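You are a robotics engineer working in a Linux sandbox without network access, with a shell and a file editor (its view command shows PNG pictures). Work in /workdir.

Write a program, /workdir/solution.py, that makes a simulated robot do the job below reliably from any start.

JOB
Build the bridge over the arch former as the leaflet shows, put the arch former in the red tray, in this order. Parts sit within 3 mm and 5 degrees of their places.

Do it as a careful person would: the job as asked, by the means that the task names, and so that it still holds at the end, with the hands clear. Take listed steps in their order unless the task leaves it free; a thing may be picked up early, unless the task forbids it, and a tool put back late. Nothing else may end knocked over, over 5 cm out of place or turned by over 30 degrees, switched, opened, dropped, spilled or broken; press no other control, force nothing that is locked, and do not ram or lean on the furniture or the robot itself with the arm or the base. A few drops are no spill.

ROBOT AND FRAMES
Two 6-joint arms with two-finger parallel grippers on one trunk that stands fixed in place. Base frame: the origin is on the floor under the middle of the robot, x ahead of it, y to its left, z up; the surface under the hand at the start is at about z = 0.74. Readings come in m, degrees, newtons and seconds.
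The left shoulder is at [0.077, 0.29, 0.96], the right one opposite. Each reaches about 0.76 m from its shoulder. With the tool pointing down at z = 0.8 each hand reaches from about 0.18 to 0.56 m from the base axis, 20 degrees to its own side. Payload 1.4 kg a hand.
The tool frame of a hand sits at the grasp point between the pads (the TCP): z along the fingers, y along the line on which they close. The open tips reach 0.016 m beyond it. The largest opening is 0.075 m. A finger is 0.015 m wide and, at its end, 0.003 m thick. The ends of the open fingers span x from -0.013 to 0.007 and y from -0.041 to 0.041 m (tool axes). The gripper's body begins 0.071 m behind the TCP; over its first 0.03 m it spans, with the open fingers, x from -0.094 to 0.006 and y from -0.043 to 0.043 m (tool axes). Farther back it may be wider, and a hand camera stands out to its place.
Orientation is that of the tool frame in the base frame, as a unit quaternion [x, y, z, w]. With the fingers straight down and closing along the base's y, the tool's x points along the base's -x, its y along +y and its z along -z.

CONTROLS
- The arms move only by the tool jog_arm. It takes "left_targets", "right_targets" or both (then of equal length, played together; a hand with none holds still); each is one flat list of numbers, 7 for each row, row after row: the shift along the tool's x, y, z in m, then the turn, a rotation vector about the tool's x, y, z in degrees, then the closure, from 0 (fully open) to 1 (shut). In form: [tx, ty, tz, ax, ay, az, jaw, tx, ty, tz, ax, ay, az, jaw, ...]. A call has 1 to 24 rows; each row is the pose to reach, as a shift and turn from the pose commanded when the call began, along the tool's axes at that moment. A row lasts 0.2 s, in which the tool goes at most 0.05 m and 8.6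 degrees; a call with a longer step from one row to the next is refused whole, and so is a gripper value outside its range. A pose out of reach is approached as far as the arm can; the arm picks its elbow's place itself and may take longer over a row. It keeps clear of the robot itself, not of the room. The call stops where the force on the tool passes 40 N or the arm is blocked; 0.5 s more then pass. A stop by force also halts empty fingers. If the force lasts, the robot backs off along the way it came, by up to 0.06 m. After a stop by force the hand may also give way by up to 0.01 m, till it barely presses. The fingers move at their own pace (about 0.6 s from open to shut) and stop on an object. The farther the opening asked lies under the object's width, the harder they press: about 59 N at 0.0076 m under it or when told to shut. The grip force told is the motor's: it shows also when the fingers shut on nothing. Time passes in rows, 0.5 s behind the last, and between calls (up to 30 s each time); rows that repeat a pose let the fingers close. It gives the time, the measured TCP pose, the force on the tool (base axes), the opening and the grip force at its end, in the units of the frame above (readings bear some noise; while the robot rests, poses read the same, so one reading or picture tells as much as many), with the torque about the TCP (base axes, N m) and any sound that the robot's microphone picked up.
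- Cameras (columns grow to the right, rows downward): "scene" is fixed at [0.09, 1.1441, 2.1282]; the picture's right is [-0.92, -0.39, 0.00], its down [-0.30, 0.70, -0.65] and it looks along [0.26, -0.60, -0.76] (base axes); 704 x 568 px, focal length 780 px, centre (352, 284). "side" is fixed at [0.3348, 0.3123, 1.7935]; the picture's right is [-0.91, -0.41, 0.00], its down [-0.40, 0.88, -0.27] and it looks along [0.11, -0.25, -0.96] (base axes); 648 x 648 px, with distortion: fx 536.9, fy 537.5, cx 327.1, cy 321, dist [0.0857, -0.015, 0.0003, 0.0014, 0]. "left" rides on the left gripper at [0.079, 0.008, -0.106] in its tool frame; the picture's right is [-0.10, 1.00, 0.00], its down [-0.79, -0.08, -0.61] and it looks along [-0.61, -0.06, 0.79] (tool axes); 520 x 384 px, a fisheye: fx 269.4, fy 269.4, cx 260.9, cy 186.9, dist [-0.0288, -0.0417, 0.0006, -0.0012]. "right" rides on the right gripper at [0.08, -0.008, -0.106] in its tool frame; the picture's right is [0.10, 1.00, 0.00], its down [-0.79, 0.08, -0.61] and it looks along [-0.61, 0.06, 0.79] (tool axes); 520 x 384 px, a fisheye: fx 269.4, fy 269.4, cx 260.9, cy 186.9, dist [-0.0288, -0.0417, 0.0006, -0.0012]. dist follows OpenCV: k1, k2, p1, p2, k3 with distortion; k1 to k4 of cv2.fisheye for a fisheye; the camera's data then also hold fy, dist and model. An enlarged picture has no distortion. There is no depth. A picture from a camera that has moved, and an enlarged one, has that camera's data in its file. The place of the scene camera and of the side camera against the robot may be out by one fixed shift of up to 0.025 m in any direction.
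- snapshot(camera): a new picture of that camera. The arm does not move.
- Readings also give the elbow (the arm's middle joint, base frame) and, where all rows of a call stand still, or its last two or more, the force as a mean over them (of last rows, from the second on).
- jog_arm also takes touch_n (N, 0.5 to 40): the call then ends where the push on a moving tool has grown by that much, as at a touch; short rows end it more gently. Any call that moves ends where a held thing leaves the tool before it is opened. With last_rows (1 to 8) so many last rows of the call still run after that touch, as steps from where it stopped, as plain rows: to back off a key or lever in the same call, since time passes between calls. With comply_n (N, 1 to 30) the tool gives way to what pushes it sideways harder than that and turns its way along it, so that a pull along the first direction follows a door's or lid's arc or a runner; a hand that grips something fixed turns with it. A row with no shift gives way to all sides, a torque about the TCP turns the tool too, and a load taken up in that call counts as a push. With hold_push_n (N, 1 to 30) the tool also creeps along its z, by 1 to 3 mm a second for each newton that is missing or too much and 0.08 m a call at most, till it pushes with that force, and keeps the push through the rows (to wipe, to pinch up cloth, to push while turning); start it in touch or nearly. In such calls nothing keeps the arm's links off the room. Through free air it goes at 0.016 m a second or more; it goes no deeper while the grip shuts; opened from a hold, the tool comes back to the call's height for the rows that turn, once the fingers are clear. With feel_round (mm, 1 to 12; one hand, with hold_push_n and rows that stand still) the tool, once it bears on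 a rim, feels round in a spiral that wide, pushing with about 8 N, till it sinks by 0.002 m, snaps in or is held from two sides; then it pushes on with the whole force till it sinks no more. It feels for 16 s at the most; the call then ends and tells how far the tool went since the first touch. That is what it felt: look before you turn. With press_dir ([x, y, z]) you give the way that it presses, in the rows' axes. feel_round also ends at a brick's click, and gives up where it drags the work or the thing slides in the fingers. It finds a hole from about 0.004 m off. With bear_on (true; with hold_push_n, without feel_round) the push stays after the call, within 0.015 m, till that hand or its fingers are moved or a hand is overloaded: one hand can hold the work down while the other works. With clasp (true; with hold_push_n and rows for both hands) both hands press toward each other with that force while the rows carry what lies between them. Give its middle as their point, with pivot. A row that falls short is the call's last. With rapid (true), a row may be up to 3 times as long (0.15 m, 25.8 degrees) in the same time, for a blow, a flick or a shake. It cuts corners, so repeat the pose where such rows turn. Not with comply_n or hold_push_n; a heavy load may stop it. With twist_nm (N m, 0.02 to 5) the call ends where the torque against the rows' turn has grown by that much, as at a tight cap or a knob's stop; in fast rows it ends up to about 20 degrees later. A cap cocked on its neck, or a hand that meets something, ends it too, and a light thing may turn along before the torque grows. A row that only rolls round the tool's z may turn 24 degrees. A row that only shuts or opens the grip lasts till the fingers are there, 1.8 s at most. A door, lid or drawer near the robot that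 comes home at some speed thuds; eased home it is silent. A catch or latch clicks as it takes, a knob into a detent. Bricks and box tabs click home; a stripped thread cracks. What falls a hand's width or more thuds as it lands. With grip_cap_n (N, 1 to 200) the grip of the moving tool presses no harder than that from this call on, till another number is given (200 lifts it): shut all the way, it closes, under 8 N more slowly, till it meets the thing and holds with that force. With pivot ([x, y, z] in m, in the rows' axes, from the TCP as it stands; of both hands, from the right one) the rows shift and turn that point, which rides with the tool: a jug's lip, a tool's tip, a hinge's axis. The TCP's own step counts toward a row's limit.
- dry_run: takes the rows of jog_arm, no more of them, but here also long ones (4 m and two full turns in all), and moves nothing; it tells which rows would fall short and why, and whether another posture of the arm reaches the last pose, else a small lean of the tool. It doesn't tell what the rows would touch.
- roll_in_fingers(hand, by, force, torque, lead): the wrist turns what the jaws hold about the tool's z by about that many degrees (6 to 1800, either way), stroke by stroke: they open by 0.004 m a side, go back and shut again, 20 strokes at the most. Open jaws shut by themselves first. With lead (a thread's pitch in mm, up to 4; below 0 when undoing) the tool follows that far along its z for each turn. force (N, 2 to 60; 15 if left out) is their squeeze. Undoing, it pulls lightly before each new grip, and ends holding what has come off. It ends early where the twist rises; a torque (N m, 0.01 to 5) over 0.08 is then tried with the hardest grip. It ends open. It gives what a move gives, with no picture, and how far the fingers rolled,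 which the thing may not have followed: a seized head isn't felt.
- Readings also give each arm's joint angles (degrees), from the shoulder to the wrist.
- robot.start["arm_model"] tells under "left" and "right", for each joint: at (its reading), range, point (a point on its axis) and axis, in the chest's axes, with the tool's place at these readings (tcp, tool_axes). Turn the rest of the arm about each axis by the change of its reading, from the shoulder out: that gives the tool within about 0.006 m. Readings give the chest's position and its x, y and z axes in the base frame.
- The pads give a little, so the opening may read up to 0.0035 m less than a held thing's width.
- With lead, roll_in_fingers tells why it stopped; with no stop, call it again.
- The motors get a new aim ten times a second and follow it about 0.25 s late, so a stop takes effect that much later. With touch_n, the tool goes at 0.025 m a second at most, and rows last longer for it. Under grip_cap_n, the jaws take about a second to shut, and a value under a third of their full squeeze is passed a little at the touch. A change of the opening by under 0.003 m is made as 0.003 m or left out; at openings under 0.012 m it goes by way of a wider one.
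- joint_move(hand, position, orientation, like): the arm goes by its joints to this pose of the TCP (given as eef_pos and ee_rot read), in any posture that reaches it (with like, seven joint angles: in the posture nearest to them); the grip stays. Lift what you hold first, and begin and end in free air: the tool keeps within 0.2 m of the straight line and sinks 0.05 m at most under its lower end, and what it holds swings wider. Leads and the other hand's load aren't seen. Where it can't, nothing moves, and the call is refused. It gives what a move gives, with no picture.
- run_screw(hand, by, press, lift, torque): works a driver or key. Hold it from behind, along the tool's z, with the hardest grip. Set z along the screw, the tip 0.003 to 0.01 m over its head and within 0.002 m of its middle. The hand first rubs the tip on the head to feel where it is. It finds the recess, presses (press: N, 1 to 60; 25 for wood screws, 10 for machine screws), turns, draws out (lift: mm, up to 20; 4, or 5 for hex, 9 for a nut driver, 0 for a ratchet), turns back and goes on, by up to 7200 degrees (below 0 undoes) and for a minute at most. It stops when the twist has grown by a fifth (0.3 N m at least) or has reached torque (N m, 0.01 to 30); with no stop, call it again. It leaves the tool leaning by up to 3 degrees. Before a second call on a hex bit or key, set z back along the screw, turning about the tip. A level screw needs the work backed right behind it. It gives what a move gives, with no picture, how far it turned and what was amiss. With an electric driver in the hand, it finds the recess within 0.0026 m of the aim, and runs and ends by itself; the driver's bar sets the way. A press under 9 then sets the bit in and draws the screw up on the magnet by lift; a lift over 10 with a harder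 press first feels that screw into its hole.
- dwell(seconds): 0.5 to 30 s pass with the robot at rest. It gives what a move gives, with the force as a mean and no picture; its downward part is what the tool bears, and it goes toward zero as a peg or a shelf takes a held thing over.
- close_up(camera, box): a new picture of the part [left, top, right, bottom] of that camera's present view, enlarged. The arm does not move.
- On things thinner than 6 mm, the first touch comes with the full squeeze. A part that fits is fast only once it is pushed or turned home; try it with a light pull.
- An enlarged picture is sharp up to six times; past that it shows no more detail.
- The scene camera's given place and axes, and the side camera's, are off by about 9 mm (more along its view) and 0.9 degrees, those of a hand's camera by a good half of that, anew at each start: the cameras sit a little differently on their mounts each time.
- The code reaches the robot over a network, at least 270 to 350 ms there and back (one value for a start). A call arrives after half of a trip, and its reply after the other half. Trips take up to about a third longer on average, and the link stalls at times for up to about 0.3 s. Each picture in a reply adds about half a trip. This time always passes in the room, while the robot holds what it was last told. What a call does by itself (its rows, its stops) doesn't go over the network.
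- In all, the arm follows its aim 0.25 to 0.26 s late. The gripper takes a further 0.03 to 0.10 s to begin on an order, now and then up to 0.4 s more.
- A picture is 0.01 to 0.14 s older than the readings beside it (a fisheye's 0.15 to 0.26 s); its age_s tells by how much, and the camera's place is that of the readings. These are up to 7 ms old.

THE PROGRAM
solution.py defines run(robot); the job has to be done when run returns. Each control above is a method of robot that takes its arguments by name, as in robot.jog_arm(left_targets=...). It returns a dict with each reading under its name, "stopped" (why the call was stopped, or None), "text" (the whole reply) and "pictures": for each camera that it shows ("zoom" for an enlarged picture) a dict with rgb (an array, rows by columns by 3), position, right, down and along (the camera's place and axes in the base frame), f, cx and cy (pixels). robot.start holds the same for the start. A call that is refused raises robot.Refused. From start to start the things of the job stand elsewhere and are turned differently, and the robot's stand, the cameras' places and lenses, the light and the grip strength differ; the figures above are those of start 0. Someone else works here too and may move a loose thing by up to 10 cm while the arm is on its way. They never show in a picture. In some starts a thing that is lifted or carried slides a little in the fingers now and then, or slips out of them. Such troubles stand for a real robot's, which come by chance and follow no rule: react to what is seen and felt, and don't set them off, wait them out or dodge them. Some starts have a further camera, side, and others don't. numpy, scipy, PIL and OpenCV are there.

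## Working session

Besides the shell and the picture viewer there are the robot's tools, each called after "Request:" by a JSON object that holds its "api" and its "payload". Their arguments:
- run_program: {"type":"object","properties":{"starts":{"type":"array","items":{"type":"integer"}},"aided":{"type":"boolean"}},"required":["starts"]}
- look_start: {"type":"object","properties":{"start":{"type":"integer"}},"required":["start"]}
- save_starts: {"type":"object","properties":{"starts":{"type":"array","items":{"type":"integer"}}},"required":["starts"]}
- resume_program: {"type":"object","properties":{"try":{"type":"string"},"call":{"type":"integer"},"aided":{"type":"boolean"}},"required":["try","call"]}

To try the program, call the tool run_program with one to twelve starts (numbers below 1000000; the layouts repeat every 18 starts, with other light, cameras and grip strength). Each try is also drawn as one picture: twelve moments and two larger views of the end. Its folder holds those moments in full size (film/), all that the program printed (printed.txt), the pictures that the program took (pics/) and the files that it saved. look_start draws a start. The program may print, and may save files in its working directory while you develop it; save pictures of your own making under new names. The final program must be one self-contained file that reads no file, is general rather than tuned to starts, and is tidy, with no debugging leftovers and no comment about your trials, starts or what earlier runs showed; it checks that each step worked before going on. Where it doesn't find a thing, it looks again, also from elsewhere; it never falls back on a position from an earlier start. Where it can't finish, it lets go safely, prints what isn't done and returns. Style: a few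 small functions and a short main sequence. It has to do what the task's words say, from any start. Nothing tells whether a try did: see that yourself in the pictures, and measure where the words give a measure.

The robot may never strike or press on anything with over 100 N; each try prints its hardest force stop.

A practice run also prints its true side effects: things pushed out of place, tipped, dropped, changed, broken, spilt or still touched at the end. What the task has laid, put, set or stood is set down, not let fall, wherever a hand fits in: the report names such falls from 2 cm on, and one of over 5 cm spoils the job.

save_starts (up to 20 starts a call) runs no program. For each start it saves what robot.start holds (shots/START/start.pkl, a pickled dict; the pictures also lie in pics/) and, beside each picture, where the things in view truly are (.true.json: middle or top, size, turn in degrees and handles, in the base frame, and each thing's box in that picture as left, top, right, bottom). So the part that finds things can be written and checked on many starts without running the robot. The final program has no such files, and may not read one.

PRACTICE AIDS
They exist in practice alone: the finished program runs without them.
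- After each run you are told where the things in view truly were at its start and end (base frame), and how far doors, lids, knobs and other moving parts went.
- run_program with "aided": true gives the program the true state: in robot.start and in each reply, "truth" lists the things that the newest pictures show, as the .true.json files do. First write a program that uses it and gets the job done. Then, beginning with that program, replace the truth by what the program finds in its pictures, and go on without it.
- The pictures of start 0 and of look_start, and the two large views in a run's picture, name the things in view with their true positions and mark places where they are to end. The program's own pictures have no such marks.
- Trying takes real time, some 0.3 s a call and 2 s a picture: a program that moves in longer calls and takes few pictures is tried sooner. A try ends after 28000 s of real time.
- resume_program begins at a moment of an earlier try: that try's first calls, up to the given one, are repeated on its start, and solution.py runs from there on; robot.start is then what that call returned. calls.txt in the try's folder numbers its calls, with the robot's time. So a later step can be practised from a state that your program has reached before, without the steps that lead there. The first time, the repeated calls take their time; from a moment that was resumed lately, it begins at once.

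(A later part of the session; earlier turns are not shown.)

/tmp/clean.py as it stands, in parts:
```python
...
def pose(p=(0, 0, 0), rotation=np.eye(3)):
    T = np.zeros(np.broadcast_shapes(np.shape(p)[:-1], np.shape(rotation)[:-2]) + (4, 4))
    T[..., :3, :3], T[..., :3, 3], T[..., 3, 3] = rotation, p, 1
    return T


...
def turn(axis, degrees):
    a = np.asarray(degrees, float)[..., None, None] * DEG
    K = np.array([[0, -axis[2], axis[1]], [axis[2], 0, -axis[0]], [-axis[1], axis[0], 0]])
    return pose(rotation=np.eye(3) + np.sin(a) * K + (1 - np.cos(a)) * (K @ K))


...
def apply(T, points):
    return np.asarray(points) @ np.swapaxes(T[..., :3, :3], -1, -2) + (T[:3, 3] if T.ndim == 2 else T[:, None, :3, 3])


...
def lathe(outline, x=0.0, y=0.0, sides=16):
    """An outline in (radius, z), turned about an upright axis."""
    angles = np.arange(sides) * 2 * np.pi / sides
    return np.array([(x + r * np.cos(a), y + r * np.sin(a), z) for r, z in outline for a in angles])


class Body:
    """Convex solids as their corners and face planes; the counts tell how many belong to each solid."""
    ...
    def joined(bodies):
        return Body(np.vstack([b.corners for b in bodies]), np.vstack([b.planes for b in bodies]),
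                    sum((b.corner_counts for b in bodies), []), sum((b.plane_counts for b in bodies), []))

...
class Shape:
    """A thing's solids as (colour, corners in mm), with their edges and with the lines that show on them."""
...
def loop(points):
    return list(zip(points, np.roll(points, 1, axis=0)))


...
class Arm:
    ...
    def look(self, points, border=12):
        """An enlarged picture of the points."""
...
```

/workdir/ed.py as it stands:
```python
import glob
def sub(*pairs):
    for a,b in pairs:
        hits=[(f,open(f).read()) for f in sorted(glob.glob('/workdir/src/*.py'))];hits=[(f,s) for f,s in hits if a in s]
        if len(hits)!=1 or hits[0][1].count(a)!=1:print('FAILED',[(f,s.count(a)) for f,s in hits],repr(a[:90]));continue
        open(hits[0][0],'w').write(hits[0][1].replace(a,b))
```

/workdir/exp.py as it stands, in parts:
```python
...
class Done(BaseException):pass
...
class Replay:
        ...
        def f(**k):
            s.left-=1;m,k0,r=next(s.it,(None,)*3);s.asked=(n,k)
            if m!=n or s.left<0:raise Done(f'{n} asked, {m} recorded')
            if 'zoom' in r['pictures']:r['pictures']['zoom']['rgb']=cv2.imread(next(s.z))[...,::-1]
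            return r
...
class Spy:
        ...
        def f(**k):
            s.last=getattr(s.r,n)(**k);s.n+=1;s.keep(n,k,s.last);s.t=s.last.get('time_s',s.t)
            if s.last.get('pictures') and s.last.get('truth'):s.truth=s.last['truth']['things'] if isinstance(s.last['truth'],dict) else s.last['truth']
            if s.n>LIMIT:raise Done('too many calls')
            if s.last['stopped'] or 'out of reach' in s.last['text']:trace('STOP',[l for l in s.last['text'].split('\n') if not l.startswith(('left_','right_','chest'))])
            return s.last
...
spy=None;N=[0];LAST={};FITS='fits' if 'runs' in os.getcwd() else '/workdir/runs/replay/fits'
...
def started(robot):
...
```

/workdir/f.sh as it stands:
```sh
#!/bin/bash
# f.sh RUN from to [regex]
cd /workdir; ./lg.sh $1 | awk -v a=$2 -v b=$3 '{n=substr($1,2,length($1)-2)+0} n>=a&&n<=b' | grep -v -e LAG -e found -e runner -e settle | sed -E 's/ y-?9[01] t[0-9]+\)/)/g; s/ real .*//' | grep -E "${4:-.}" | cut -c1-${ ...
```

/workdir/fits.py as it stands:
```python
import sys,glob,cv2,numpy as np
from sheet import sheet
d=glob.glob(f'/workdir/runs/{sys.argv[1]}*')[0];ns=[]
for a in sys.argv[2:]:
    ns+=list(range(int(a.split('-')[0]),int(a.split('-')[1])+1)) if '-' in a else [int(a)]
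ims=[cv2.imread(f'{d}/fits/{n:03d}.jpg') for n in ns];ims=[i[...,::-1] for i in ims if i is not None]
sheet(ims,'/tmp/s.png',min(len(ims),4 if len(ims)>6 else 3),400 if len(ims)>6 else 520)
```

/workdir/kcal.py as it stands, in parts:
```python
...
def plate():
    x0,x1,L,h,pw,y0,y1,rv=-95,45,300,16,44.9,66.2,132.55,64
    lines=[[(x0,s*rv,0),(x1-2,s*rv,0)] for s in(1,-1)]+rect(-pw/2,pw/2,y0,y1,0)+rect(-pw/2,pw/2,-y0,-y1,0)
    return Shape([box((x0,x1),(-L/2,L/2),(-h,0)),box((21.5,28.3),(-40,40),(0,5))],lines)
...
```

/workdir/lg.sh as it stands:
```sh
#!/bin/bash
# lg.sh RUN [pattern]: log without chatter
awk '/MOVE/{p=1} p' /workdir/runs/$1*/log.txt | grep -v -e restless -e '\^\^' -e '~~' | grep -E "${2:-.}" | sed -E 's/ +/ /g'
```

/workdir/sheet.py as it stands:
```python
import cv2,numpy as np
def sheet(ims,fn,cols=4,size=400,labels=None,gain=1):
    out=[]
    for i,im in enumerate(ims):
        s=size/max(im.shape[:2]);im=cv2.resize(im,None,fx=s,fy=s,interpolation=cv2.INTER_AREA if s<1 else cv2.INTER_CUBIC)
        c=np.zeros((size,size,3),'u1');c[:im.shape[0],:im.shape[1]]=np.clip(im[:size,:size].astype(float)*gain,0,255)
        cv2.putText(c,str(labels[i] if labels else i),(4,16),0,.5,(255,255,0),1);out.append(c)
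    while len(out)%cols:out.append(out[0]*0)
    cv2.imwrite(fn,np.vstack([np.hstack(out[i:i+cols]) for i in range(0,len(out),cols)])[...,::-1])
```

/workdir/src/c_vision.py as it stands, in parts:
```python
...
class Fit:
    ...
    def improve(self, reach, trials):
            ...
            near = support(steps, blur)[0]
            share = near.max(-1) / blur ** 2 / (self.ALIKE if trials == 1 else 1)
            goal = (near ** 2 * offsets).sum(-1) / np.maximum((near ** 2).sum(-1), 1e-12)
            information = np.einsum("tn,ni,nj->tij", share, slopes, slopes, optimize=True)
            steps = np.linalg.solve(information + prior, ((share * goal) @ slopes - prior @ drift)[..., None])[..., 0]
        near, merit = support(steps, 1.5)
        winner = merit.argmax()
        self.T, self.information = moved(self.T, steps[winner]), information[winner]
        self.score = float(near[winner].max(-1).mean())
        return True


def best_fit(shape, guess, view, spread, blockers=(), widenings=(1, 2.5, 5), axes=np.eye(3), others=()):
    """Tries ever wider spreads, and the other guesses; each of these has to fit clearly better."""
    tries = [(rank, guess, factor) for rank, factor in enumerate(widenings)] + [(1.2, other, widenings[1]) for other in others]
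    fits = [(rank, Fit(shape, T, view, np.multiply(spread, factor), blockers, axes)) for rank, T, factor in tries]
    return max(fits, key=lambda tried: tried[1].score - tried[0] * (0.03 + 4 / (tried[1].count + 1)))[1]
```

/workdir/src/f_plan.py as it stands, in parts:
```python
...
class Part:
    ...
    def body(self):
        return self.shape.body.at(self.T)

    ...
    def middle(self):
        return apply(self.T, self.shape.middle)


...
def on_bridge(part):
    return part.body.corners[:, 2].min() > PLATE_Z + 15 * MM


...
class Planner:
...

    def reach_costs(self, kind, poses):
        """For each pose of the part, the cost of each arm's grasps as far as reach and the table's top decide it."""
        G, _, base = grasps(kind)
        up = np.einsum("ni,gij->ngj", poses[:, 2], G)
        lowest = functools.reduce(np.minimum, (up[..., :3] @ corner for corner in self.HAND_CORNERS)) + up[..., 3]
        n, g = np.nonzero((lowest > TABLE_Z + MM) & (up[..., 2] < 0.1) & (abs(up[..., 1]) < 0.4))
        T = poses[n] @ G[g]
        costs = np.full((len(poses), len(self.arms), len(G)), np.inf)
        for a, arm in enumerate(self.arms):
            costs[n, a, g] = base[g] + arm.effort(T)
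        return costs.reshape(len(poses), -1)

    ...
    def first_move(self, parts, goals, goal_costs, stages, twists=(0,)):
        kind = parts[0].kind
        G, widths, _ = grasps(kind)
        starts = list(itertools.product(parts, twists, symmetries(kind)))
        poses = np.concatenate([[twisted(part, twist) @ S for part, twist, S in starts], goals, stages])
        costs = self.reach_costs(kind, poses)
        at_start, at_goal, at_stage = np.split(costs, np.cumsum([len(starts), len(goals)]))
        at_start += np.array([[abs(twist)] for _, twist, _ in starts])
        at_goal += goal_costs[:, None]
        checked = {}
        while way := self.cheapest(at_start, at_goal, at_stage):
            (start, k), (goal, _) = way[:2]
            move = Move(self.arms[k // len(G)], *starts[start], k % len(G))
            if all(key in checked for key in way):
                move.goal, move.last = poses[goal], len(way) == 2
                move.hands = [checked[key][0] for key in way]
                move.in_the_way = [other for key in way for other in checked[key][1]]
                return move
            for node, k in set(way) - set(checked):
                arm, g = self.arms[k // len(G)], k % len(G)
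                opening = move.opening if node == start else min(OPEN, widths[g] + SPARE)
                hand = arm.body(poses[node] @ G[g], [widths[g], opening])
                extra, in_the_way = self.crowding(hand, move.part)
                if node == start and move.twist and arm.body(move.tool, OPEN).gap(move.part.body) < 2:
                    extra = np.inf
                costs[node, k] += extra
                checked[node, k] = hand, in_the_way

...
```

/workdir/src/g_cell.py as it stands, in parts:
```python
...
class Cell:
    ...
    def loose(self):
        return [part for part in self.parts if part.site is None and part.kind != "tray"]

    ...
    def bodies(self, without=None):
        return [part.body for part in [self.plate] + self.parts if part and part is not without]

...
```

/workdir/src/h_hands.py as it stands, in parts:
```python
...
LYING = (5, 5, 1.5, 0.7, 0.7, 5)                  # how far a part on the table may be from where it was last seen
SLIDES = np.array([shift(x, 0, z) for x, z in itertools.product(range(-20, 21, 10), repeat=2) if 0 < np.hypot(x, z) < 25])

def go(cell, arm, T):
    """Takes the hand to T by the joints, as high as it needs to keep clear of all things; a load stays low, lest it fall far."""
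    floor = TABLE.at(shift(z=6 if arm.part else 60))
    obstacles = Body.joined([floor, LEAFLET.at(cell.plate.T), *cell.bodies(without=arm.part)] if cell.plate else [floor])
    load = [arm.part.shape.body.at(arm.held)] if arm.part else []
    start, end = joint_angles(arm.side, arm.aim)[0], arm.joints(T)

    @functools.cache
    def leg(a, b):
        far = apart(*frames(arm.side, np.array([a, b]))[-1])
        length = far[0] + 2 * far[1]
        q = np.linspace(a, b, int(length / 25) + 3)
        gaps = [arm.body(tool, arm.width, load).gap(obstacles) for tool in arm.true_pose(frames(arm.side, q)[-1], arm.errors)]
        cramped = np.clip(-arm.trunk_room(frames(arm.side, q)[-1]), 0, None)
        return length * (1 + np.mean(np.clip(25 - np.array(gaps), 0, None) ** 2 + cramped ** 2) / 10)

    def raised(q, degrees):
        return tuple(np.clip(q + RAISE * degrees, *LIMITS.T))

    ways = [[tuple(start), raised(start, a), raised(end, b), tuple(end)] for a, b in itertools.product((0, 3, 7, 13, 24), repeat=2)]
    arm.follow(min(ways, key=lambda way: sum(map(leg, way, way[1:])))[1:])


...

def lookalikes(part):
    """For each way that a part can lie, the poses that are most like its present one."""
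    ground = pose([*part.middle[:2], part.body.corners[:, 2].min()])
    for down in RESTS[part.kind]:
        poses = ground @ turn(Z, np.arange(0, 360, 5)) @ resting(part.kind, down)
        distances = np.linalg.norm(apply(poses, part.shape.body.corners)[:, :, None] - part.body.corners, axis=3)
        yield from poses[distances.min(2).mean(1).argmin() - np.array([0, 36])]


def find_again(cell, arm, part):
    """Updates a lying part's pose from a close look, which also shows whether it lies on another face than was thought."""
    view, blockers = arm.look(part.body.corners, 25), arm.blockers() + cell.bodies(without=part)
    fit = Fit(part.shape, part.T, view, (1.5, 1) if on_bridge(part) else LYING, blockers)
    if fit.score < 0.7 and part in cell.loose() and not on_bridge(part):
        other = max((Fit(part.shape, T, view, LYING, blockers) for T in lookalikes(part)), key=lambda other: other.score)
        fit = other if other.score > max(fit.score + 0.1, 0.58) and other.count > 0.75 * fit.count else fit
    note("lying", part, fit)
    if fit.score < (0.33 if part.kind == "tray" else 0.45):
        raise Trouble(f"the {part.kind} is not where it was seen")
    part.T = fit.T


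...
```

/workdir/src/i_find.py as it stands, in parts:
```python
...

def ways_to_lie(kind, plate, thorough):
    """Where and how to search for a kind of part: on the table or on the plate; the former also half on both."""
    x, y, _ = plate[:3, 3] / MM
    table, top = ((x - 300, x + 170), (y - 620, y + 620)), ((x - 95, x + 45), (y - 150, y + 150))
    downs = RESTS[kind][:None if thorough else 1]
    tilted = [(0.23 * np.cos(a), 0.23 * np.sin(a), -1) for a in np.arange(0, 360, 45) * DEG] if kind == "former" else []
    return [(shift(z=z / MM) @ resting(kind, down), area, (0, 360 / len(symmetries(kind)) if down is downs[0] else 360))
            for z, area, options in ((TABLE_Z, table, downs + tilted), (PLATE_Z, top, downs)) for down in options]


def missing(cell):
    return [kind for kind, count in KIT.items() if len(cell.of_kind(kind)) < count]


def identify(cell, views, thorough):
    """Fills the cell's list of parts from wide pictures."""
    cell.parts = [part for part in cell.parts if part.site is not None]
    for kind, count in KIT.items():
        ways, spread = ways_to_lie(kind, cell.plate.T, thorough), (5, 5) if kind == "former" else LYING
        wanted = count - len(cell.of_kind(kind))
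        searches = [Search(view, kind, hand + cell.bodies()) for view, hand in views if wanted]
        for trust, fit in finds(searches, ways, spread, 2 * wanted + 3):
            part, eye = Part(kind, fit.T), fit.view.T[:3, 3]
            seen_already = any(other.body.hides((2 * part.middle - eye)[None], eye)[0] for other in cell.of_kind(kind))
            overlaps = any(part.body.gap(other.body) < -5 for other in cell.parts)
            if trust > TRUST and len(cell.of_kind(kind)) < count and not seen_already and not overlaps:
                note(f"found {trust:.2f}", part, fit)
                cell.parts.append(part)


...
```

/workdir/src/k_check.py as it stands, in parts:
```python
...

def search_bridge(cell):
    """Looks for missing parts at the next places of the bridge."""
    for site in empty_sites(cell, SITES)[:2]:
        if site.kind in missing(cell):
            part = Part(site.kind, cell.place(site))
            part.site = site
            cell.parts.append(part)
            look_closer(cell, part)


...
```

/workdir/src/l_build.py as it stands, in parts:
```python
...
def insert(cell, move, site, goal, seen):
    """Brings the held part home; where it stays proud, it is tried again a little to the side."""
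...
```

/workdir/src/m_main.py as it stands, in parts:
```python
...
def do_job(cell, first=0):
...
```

View /tmp/s.png

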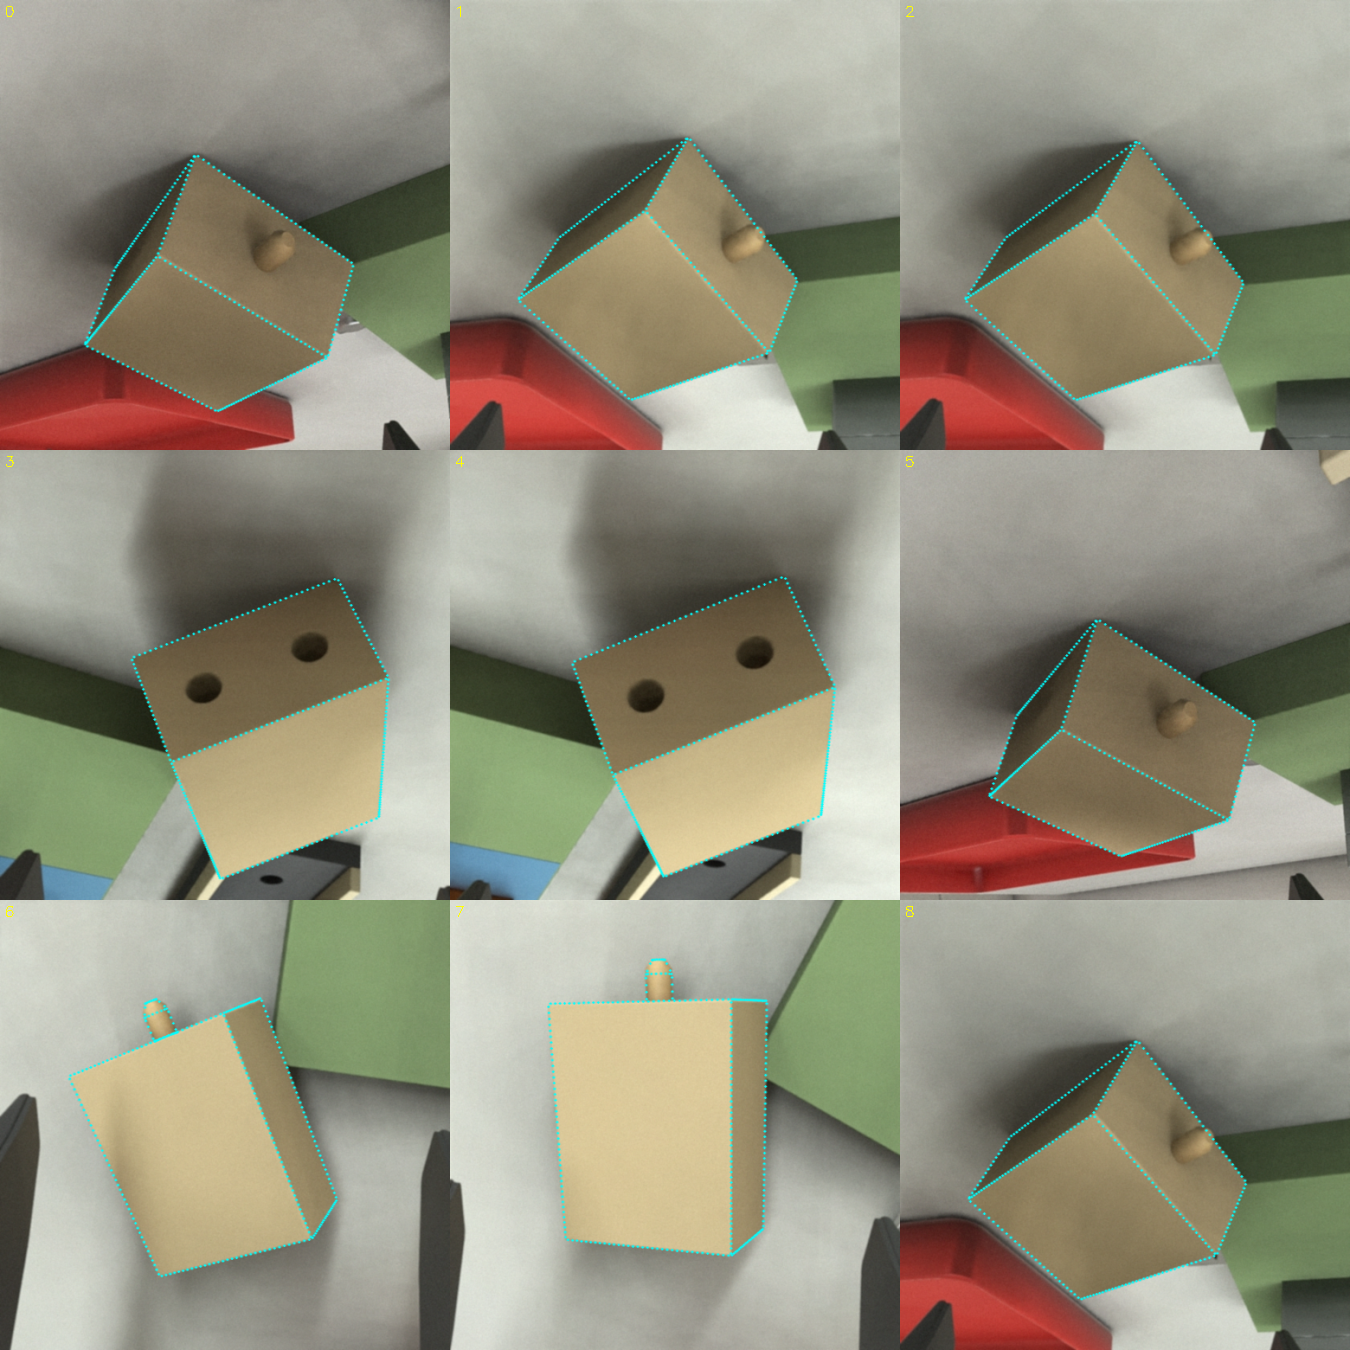

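```bash
cd /workdir && cp -r src old/src_ctx10 && cat > /tmp/e.py <<'E'
from ed import sub
sub(('''    "pier": Shape([("tan", box((-22, 22), (-12.9, 12.9), (0, 55.6))), peg(0, 0, 55.6, 9)]),''',
'''    "pier": Shape([("tan", box((-22, 22), (-12.9, 12.9), (0, 55.6))), peg(0, 0, 55.6, 9)], hole(11, 0, 0) + hole(-11, 0, 0)),'''),
('''                  [line for s in (1, -1) for line in loop(lathe([(3.5, 8.7)], 0, 117.6 * s, 12))]),''',
'''                  hole(0, 117.6, 8.7) + hole(0, -117.6, 8.7)),'''),
('''def rectangle(x, y, z):''','''def hole(x, y, z):
    return loop(lathe([(3.5, z)], x, y, 12))


def rectangle(x, y, z):'''))
E
PYTHONPATH=. python3 /tmp/e.py; export OMP_NUM_THREADS=1 OPENBLAS_NUM_THREADS=1; python3 t_lean.py | head -9; cat runs/03[35]_*/log.txt | grep " lying " | awk '{k=$4; s=$5; n[k]++; if(s<0.7)a[k]++; if(s<0.6)b[k]++; if(s<0.5)c[k]++} END{for(k in n)print k,n[k],a[k],b[k],c[k]}'
```

```text
560 survey middle [ 523.16 -113.27  752.99] best ['0.72/352', '0.71/379', '0.32/390', '0.32/302', '0.31/280'] [ 521.53 -113.11  760.34] [-0.39 -0.92 -0.01] 1.7s
607 survey middle [ 525.7  -110.66  752.82] best ['0.71/363', '0.69/339', '0.34/339', '0.33/359', '0.29/354'] [ 520.44 -113.2   759.04] [ 0.39 -0.92 -0.  ] 1.7s
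664 survey middle [ 525.73 -111.03  752.8 ] best ['0.71/363', '0.68/339', '0.37/328', '0.33/358', '0.28/362'] [ 520.7  -114.22  759.27] [ 0.39 -0.92 -0.  ] 1.7s
715 survey middle [ 524.24 -110.96  752.92] best ['0.84/338', '0.72/352', '0.53/301', '0.53/301', '0.39/291'] [ 519.05 -113.07  759.77] [ 0.4  -0.92 -0.  ] 1.7s
766 survey middle [ 524.32 -111.93  752.91] best ['0.86/341', '0.75/351', '0.41/215', '0.41/215', '0.37/147'] [ 518.52 -113.64  759.75] [ 0.4  -0.92 -0.  ] 1.7s
816 survey middle [ 523.81 -113.14  753.09] best ['0.71/350', '0.70/375', '0.32/255', '0.30/256', '0.30/256'] [ 522.24 -113.53  761.02] [-0.4  -0.92 -0.01] 1.6s
870 survey middle [ 525.4  -111.13  752.85] best ['0.73/331', '0.71/330', '0.70/330', '0.53/390', '0.51/394'] [ 520.88 -113.36  759.42] [ 0.39 -0.92  0.01] 2.0s
872 survey middle [ 523.05 -112.44  761.95] best ['0.73/323', '0.71/313', '0.57/334', '0.54/401', '0.52/324'] [ 520.07 -114.07  759.69] [ 0.39 -0.92  0.  ] 2.1s
929 survey middle [ 526.22 -110.32  752.86] best ['0.70/363', '0.69/339', '0.39/334', '0.37/327', '0.29/374'] [ 521.03 -113.53  759.32] [ 0.39 -0.92 -0.  ] 1.7s
pier 77 18 8 8
abutment 106 86 11 6
stone 245 55 3 2
deck 30 22 2 
keystone 38 1  
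former 156 49 7 
lamp 34 16 3 
tray 30 30 30 26
```

View /tmp/s.png

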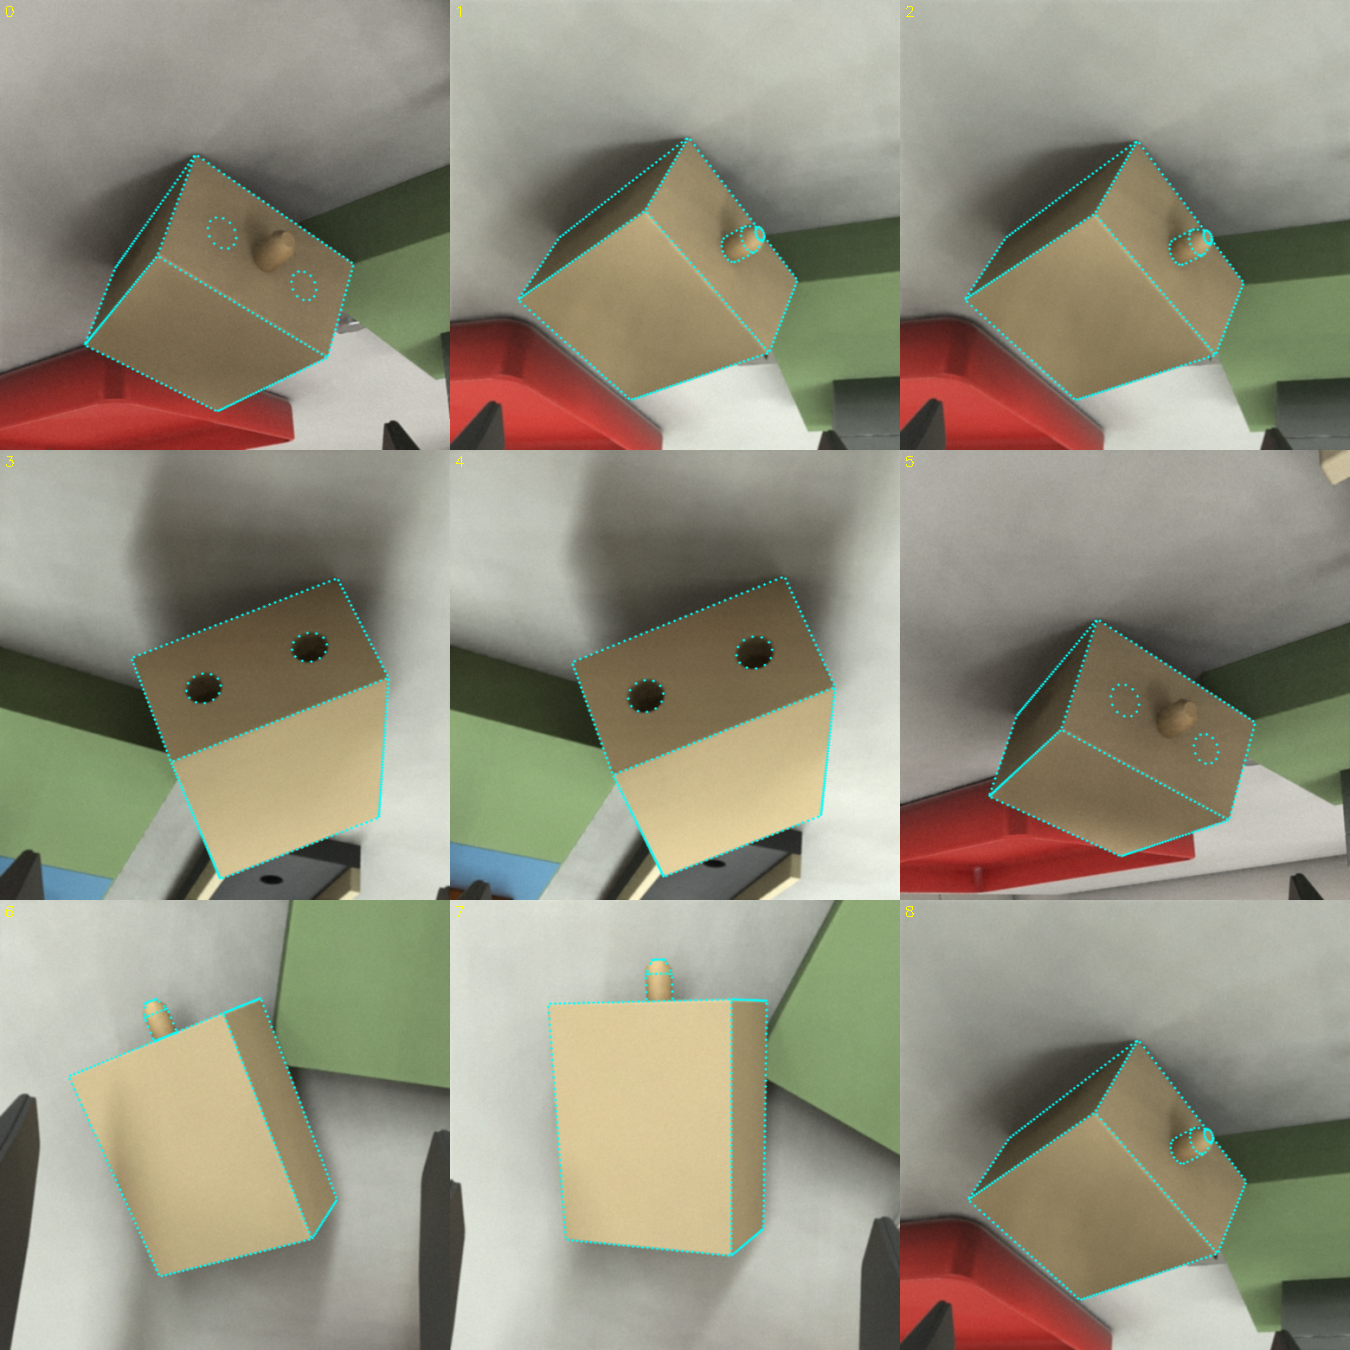

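```bash
cd /workdir && cat > /tmp/e.py <<'E'
from ed import sub
sub(('''def lookalikes(part):
    """For each way that a part can lie, the poses that are most like its present one."""
    ground = pose([*part.middle[:2], part.body.corners[:, 2].min()])
    for down in RESTS[part.kind]:
''','''def lookalikes(part, downs):
    """For each of these ways to lie, the poses that are most like the part's present one."""
    ground = pose([*part.middle[:2], part.body.corners[:, 2].min()])
    for down in downs:
'''),
('''    """Updates a lying part's pose from a close look, which also shows whether it lies on another face than was thought."""
    view, blockers = arm.look(part.body.corners, 25), arm.blockers() + cell.bodies(without=part)
    fit = Fit(part.shape, part.T, view, (1.5, 1) if on_bridge(part) else LYING, blockers)
    if fit.score < 0.7 and part in cell.loose() and not on_bridge(part):
        other = max((Fit(part.shape, T, view, LYING, blockers) for T in lookalikes(part)), key=lambda other: other.score)
        fit = other if other.score > max(fit.score + 0.1, 0.58) and other.count > 0.75 * fit.count else fit
''','''    """Updates a lying part's pose from a close look, which also shows whether it lies on another face or leans on something."""
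    view, others = arm.look(part.body.corners, 25), cell.bodies(without=part)
    fit = Fit(part.shape, part.T, view, (1.5, 1) if on_bridge(part) else LYING, arm.blockers() + others)
    if part in cell.loose() and not on_bridge(part):
        upright, rests = part.T[2, 2] > 0.99, RESTS[part.kind]
        if fit.score < 0.7 or not upright:
            fit = fit.or_better(lookalikes(part, rests), LYING, 1.3 if upright else 1.02)
        if fit.score < 0.7 and part.body.gap(Body.joined(others)) < 8:
            fit = fit.or_better(lookalikes(part, leanings(rests)), LEANING, 1.3)
'''),
('''SLIDES = np''','''LEANING = (6, 7)
SLIDES = np'''),
('''        self.score = float(near[winner].max(-1).mean())
        return True
''','''        self.score = float(near[winner].max(-1).mean())
        return True

    @property
    def proof(self):
        """How many more points lie on edges than would by chance."""
        return (self.score - 0.3) * self.count

    def or_better(self, guesses, spread, margin):
        """The best fit from other guesses if it has `margin` times the proof, else this one."""
        other = max((Fit(self.shape, T, self.view, spread, self.blockers) for T in guesses), key=lambda fit: fit.proof)
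        return other if other.score > 0.58 and other.proof > margin * self.proof else self
'''),
('''@functools.cache
def grasps(kind):''','''def leanings(downs, degrees=22):
    """The directions that point down where a part leans on something, instead of lying with one of these down."""
    cone = apply(turn(Z, np.arange(0, 360, 45)) @ turn(X, degrees), [-Z])[:, 0]
    return [direction for down in downs for direction in Rotation.align_vectors([down], [-Z])[0].apply(cone)]


@functools.cache
def grasps(kind):'''),
('''    def reach_costs(self, kind, poses):
        """For each pose of the part, the cost of each arm's grasps as far as reach and the table's top decide it."""''',
'''    def reach_costs(self, kind, poses, slant):
        """For each pose of the part, the cost of each arm's grasps as far as reach and the table's top decide it.

        The line on which the fingers close may be `slant` degrees off the level.
        """'''),
('''(abs(up[..., 1]) < 0.4))''','''(abs(up[..., 1]) < np.sin(slant * DEG)))'''),
('''        costs = self.reach_costs(kind, poses)
''','''        costs = np.vstack([self.reach_costs(kind, poses[:len(starts)], 46), self.reach_costs(kind, poses[len(starts):], 23.6)])
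'''),
('''def ways_to_lie(kind, plate, thorough):
    """Where and how to search for a kind of part: on the table or on the plate; the former also half on both."""''',
'''def ways_to_lie(kind, plate, thorough, leaning):
    """Where and how to search for a kind of part: on the table, on the plate or leaning; the former often lies half on both."""'''),
('''    tilted = [(0.23 * np.cos(a), 0.23 * np.sin(a), -1) for a in np.arange(0, 360, 45) * DEG] if kind == "former" else []
''','''    tilted = leanings(downs) if leaning else leanings(downs[:1], 13) if kind == "former" else []
'''),
('''def identify(cell, views, thorough):
    """Fills the cell's list of parts from wide pictures."""''','''def identify(cell, views, thorough, leaning=()):
    """Fills the cell's list of parts from wide pictures; parts of the kinds in `leaning` may lean on something."""'''),
('''        ways, spread = ways_to_lie(kind, cell.plate.T, thorough), (5, 5) if kind == "former" else LYING
''','''        ways = ways_to_lie(kind, cell.plate.T, thorough, kind in leaning)
        spread = (5, 5) if kind in ("former", *leaning) else LYING
'''),
('''    search_bridge(cell)
    if missing(cell):
''','''    search_bridge(cell)
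    if missing(cell):
        identify(cell, views, True, missing(cell))
    if missing(cell):
'''))
E
PYTHONPATH=. python3 /tmp/e.py; cat > t_lean2.py <<'E'
import sys;sys.path.insert(0,'/workdir')
import exp
from exp import *
_id=exp.identify
def identify(cell,views,thorough,leaning=()):
    t=time.time();_id(cell,views,thorough,leaning);print(exp.spy.n,len(views),thorough,missing(cell),f'{time.time()-t:.0f}s',flush=True)
    if thorough and exp.spy.n>90:
        keepparts=cell.parts;exp.note=lambda tag,p,f:p.kind=='pier' and print(tag,f'{f.score:.2f}',f.count,p.middle/MM,p.T[2,:3])
        t=time.time();_id(cell,views,True,['pier']);print(' leaning:',missing(cell),f'{time.time()-t:.0f}s',flush=True);cell.parts=keepparts;exp.note=lambda *a:None
        if exp.spy.n>120:raise Done()
exp.identify=identify;exp.note=lambda *a:None;exp._log=open('/dev/null','w')
try:
    cell=started(Replay('035_start222'));do_job(cell,1)
except Done as e:print('done',e)
E
export OMP_NUM_THREADS=1 OPENBLAS_NUM_THREADS=1; timeout 550 python3 t_lean2.py
```

```text
66 8 False [] 14s
99 8 False ['pier'] 15s
99 8 True ['pier'] 33s
found 0.64 0.63 114 [ 471.12 -101.29  767.06] [-0.01 -0.    1.  ]
found 0.55 0.55 81 [ 517.5  -121.29  758.4 ] [ 0.37 -0.93 -0.03]
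 leaning: [] 61s
130 20 False ['pier'] 39s
130 20 True [] 77s
found 0.67 0.73 85 [ 468.3  -103.22  767.61] [-0. -0.  1.]
found 0.60 0.55 84 [ 518.46 -117.21  759.68] [ 0.38 -0.93 -0.01]
 leaning: [] 139s
done 
```

```bash
cd /workdir && ./f.sh 035_start224 66 76 | cut -c1-220; echo ...; ./f.sh 035_start224 560 580 | cut -c1-220; echo ...; ./f.sh 035_start224 640 670 'lamp|TROUBLE|STOP' | cut -c1-220
```

```text
[66] #30 lying keystone 0.76 326 [ 1.5 4.8 -1.5 -0.25 0.3 1.22]
[69] #31 lying keystone 0.68 351 [ 0.8 0.77 0.28 0.48 -0.27 0.22]
[74] #32 held keystone 0.58 171 [ 0.28 -1.39 -0.05 0.44 -0.3 -0.19]
[74] TROUBLE the keystone sits too far askew in the fingers
...
[561] #280 bridge plate 0.67 136 [-0.43 1.64 0.19 0.13 0.04 0.03]
[561] #281 built deck 0.72 492 [ 0.32 0.1 -0.54 -0.02 0.07 -0.31]
[561] SITS deck12 [ 0.33 0.1 -0.54 -0.02 0.07 -0.31] 0.72 492
[561] #282 built keystone 0.00 0 [0. 0. 0. 0. 0. 0.]
[561] #283 built stone 0.00 0 [0. 0. 0. 0. 0. 0.]
[561] #284 built stone 0.00 0 [0. 0. 0. 0. 0. 0.]
[561] TRUTH f0(-2,1.0,-0.3) a1(0,0.5,0.2) a2(0,-0.5,0.2) s3(0,0.9,-0.2) s4(0,1.1,0.8) s5(-1,0.8,-0.3) s6(-1,1.2,0.7) s7(1,0.7,-0.6) s8(
[561] MOVE right lamp w14 twist 0 from [ 359.56 -215.45] to [577.52 -36.1 853.5 ] last=True tilt 0 lean u48
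[564] #285 lying lamp 0.74 241 [ 3.23 -4.12 0.53 0.28 0.59 -1.45]
[567] #286 lying lamp 0.62 287 [-0.18 -0.33 0.48 -0.02 0.07 1.2 ]
[572] #287 bridge plate 0.67 533 [-2.39 1.76 -1.28 0.16 1. 0.15]
[572] #288 held lamp 0.43 89 [ 0.77 -0.62 -0.27 0.08 0.64 0.04]
[572] goal [ 0. 0. 0. 0. 0. 180.] 12.277439563140813
[574] #289 bridge plate 0.66 541 [-0.33 0.37 -0.16 0.08 -0.02 -0.09]
[574] #290 held lamp 0.36 88 [ 0.04 -0.14 -0.17 -0.18 -0.08 0.01]
[574] TROUBLE the lamp does not show in the fingers
...
[652] MOVE right lamp w14 twist 0 from [402.37 -31.38] to [577.52 -36.1 853.5 ] last=True tilt 0 lean u48
[654] #337 lying lamp 0.72 235 [-1.07 -2.2 0.17 0.19 0.26 2.68]
[657] #338 lying lamp 0.64 289 [ 0. -0.7 0.36 0.01 0.04 2.21]
[662] #340 held lamp 0.43 93 [ 1.52 -0.67 -0.18 0.07 0.86 0. ]
[665] #342 held lamp 0.35 92 [-0.08 -0.07 -0.13 -0.08 0.04 0. ]
[665] TROUBLE the lamp does not show in the fingers
```

```bash
cd /workdir && grep -n "SITS ston5\|FUSED\|PUSH\|STEP" runs/035_start221/log.txt | cut -c1-160; grep TRUTH runs/035_start221/log.txt | grep -o "^\[[0-9]*\]\|s5([^)]*)" | paste -s | sed 's/\t\[/\n[/g' | grep s5 | awk '{if($2" "$3!=p)print; p=$2" "$3}' | head -30
```

```text
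44:[64] STEP 1
277:[303] SITS ston5 [-1.25  0.19  0.04 -0.03  0.02  0.07] 0.76 81
321:[332] FUSED ston6 [ 4.55 -0.45  0.23 -0.07 -0.04  0.12] 3
322:[332] PUSH ston6 [4.55 0.   0.   0.   0.   0.  ] [-1. -0. -0.] left 10 -45 90 2.75
367:[371] SITS ston5 [-1.37  0.06 -0.1  -0.11  0.23 -0.38] 0.69 139
405:[396] FUSED ston8 [ 2.2  -0.7   0.25  0.11 -0.02  0.2 ] 3
451:[429] FUSED keys9 [ 5.52 -0.02  2.48 -0.06 -0.68 -0.06] 3
467:[437] FUSED ston8 [ 2.42 -0.36 -0.04 -0.15  0.07  0.24] 3
468:[437] PUSH keys9 [ 5.52 -0.02  2.48 -0.06 -0.68 -0.06] [-0. -0. -1.] left 40 0 30 4.5
496:[454] FUSED keys9 [ 5.36  0.07  0.44  0.2  -0.29  0.05] 3
497:[454] PUSH keys9 [5.36 0.   0.   0.   0.   0.  ] [-1. -0. -0.] right 30 60 90 5.25
525:[474] FUSED keys9 [ 0.08  0.07  0.07  0.22 -0.73 -0.27] 3
555:[483] SITS ston5 [-1.37  0.24  0.01 -0.11 -0.    0.21] 0.68 80
569:[489] FUSED ston7 [-0.6   0.25 -0.38  0.19 -0.03 -0.1 ] 3
570:[489] STEP 2
707:[595] FUSED keys9 [-0.39 -0.24  1.71  0.02 -2.6  -0.17] 3
729:[606] SITS ston5 [-1.16 -0.07  0.01 -0.01  0.06  0.07] 0.63 63
743:[612] FUSED ston7 [-0.8   0.36 -0.07  0.01 -0.09  0.04] 3
752:[614] STEP 3
830:[659] STEP 4
856:[675] FUSED keys9 [-0.6   0.02  0.87 -0.32 -0.08 -0.36] 3
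870:[682] FUSED ston6 [-0.37  0.23 -0.08 -0.06  0.19  0.03] 3
891:[692] SITS ston5 [-1.3  -0.07 -0.05  0.    0.    0.05] 0.67 63
906:[698] FUSED ston3 [ 0.93 -0.82  0.14  0.2  -0.02  0.49] 3
920:[706] FUSED keys9 [-0.45 -0.19  1.33 -0.14 -2.25 -0.35] 3
929:[708] STEP 5
[303]	s5(-2,0.8,-0.3 y-90 t36)
[371]	s5(-2,0.8,-0.3 y-89 t36)
[422]	s5(-2,0.8,-0.3 y-90 t36)
[447]	s5(-2,-0.2,-0.3 y-90 t36)
[650]	s5(-3,-0.2,-0.3 y-90 t36)
```

```bash
cd /workdir && python3 fits.py 035_start224 32 288 290 340 342 && grep "held lamp" runs/03[0-5]_*/log.txt runs/02[5-9]_*/log.txt | awk '{print $5}' | sort -n | awk '{a[NR]=$1} END{for(i=1;i<=NR;i++)if(i<=25||i%20==0)printf "%s ",a[i]; print "n="NR}'; grep -n "MOVE" runs/035_start224/log.txt | head -3 | cut -c1-200; grep "held" runs/03[0-5]_*/log.txt | awk '{k=$4; s=$5; n[k]++; if(s<0.5)a[k]++; if(s<0.45)b[k]++; if(s<0.4)c[k]++} END{for(k in n)print k,n[k],a[k],b[k],c[k]}'
```

```text
0.35 0.36 0.43 0.43 0.46 0.49 0.51 0.52 0.53 0.53 0.54 0.54 0.54 0.54 0.55 0.55 0.55 0.55 0.56 0.56 0.56 0.56 0.56 0.57 0.57 0.60 0.65 0.70 n=98
49:[63] MOVE left keystone w31 twist 18 from [670.86  52.05] to [437.52  35.9  740.  ] last=False tilt 0 lean d54 real 210 cpu 27 sim 126
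80:[101] MOVE right former w40 twist 0 from [ 576.09 -171.68] to [577.52 -36.1  756.  ] last=True tilt 0 lean d48 real 350 cpu 47 sim 228
110:[127] MOVE right abutment w44 twist 0 from [ 363.28 -325.08] to [425.52 155.9  740.  ] last=False tilt 0 lean d24 real 443 cpu 50 sim 289
left 1   
296.9', 1 1 1 1
pier 166   
right 1   
abutment 182   
stone 516   
deck 84   
keystone 80   
former 472   
lamp 80 5 4 2
167.4', 1 1 1 1
```

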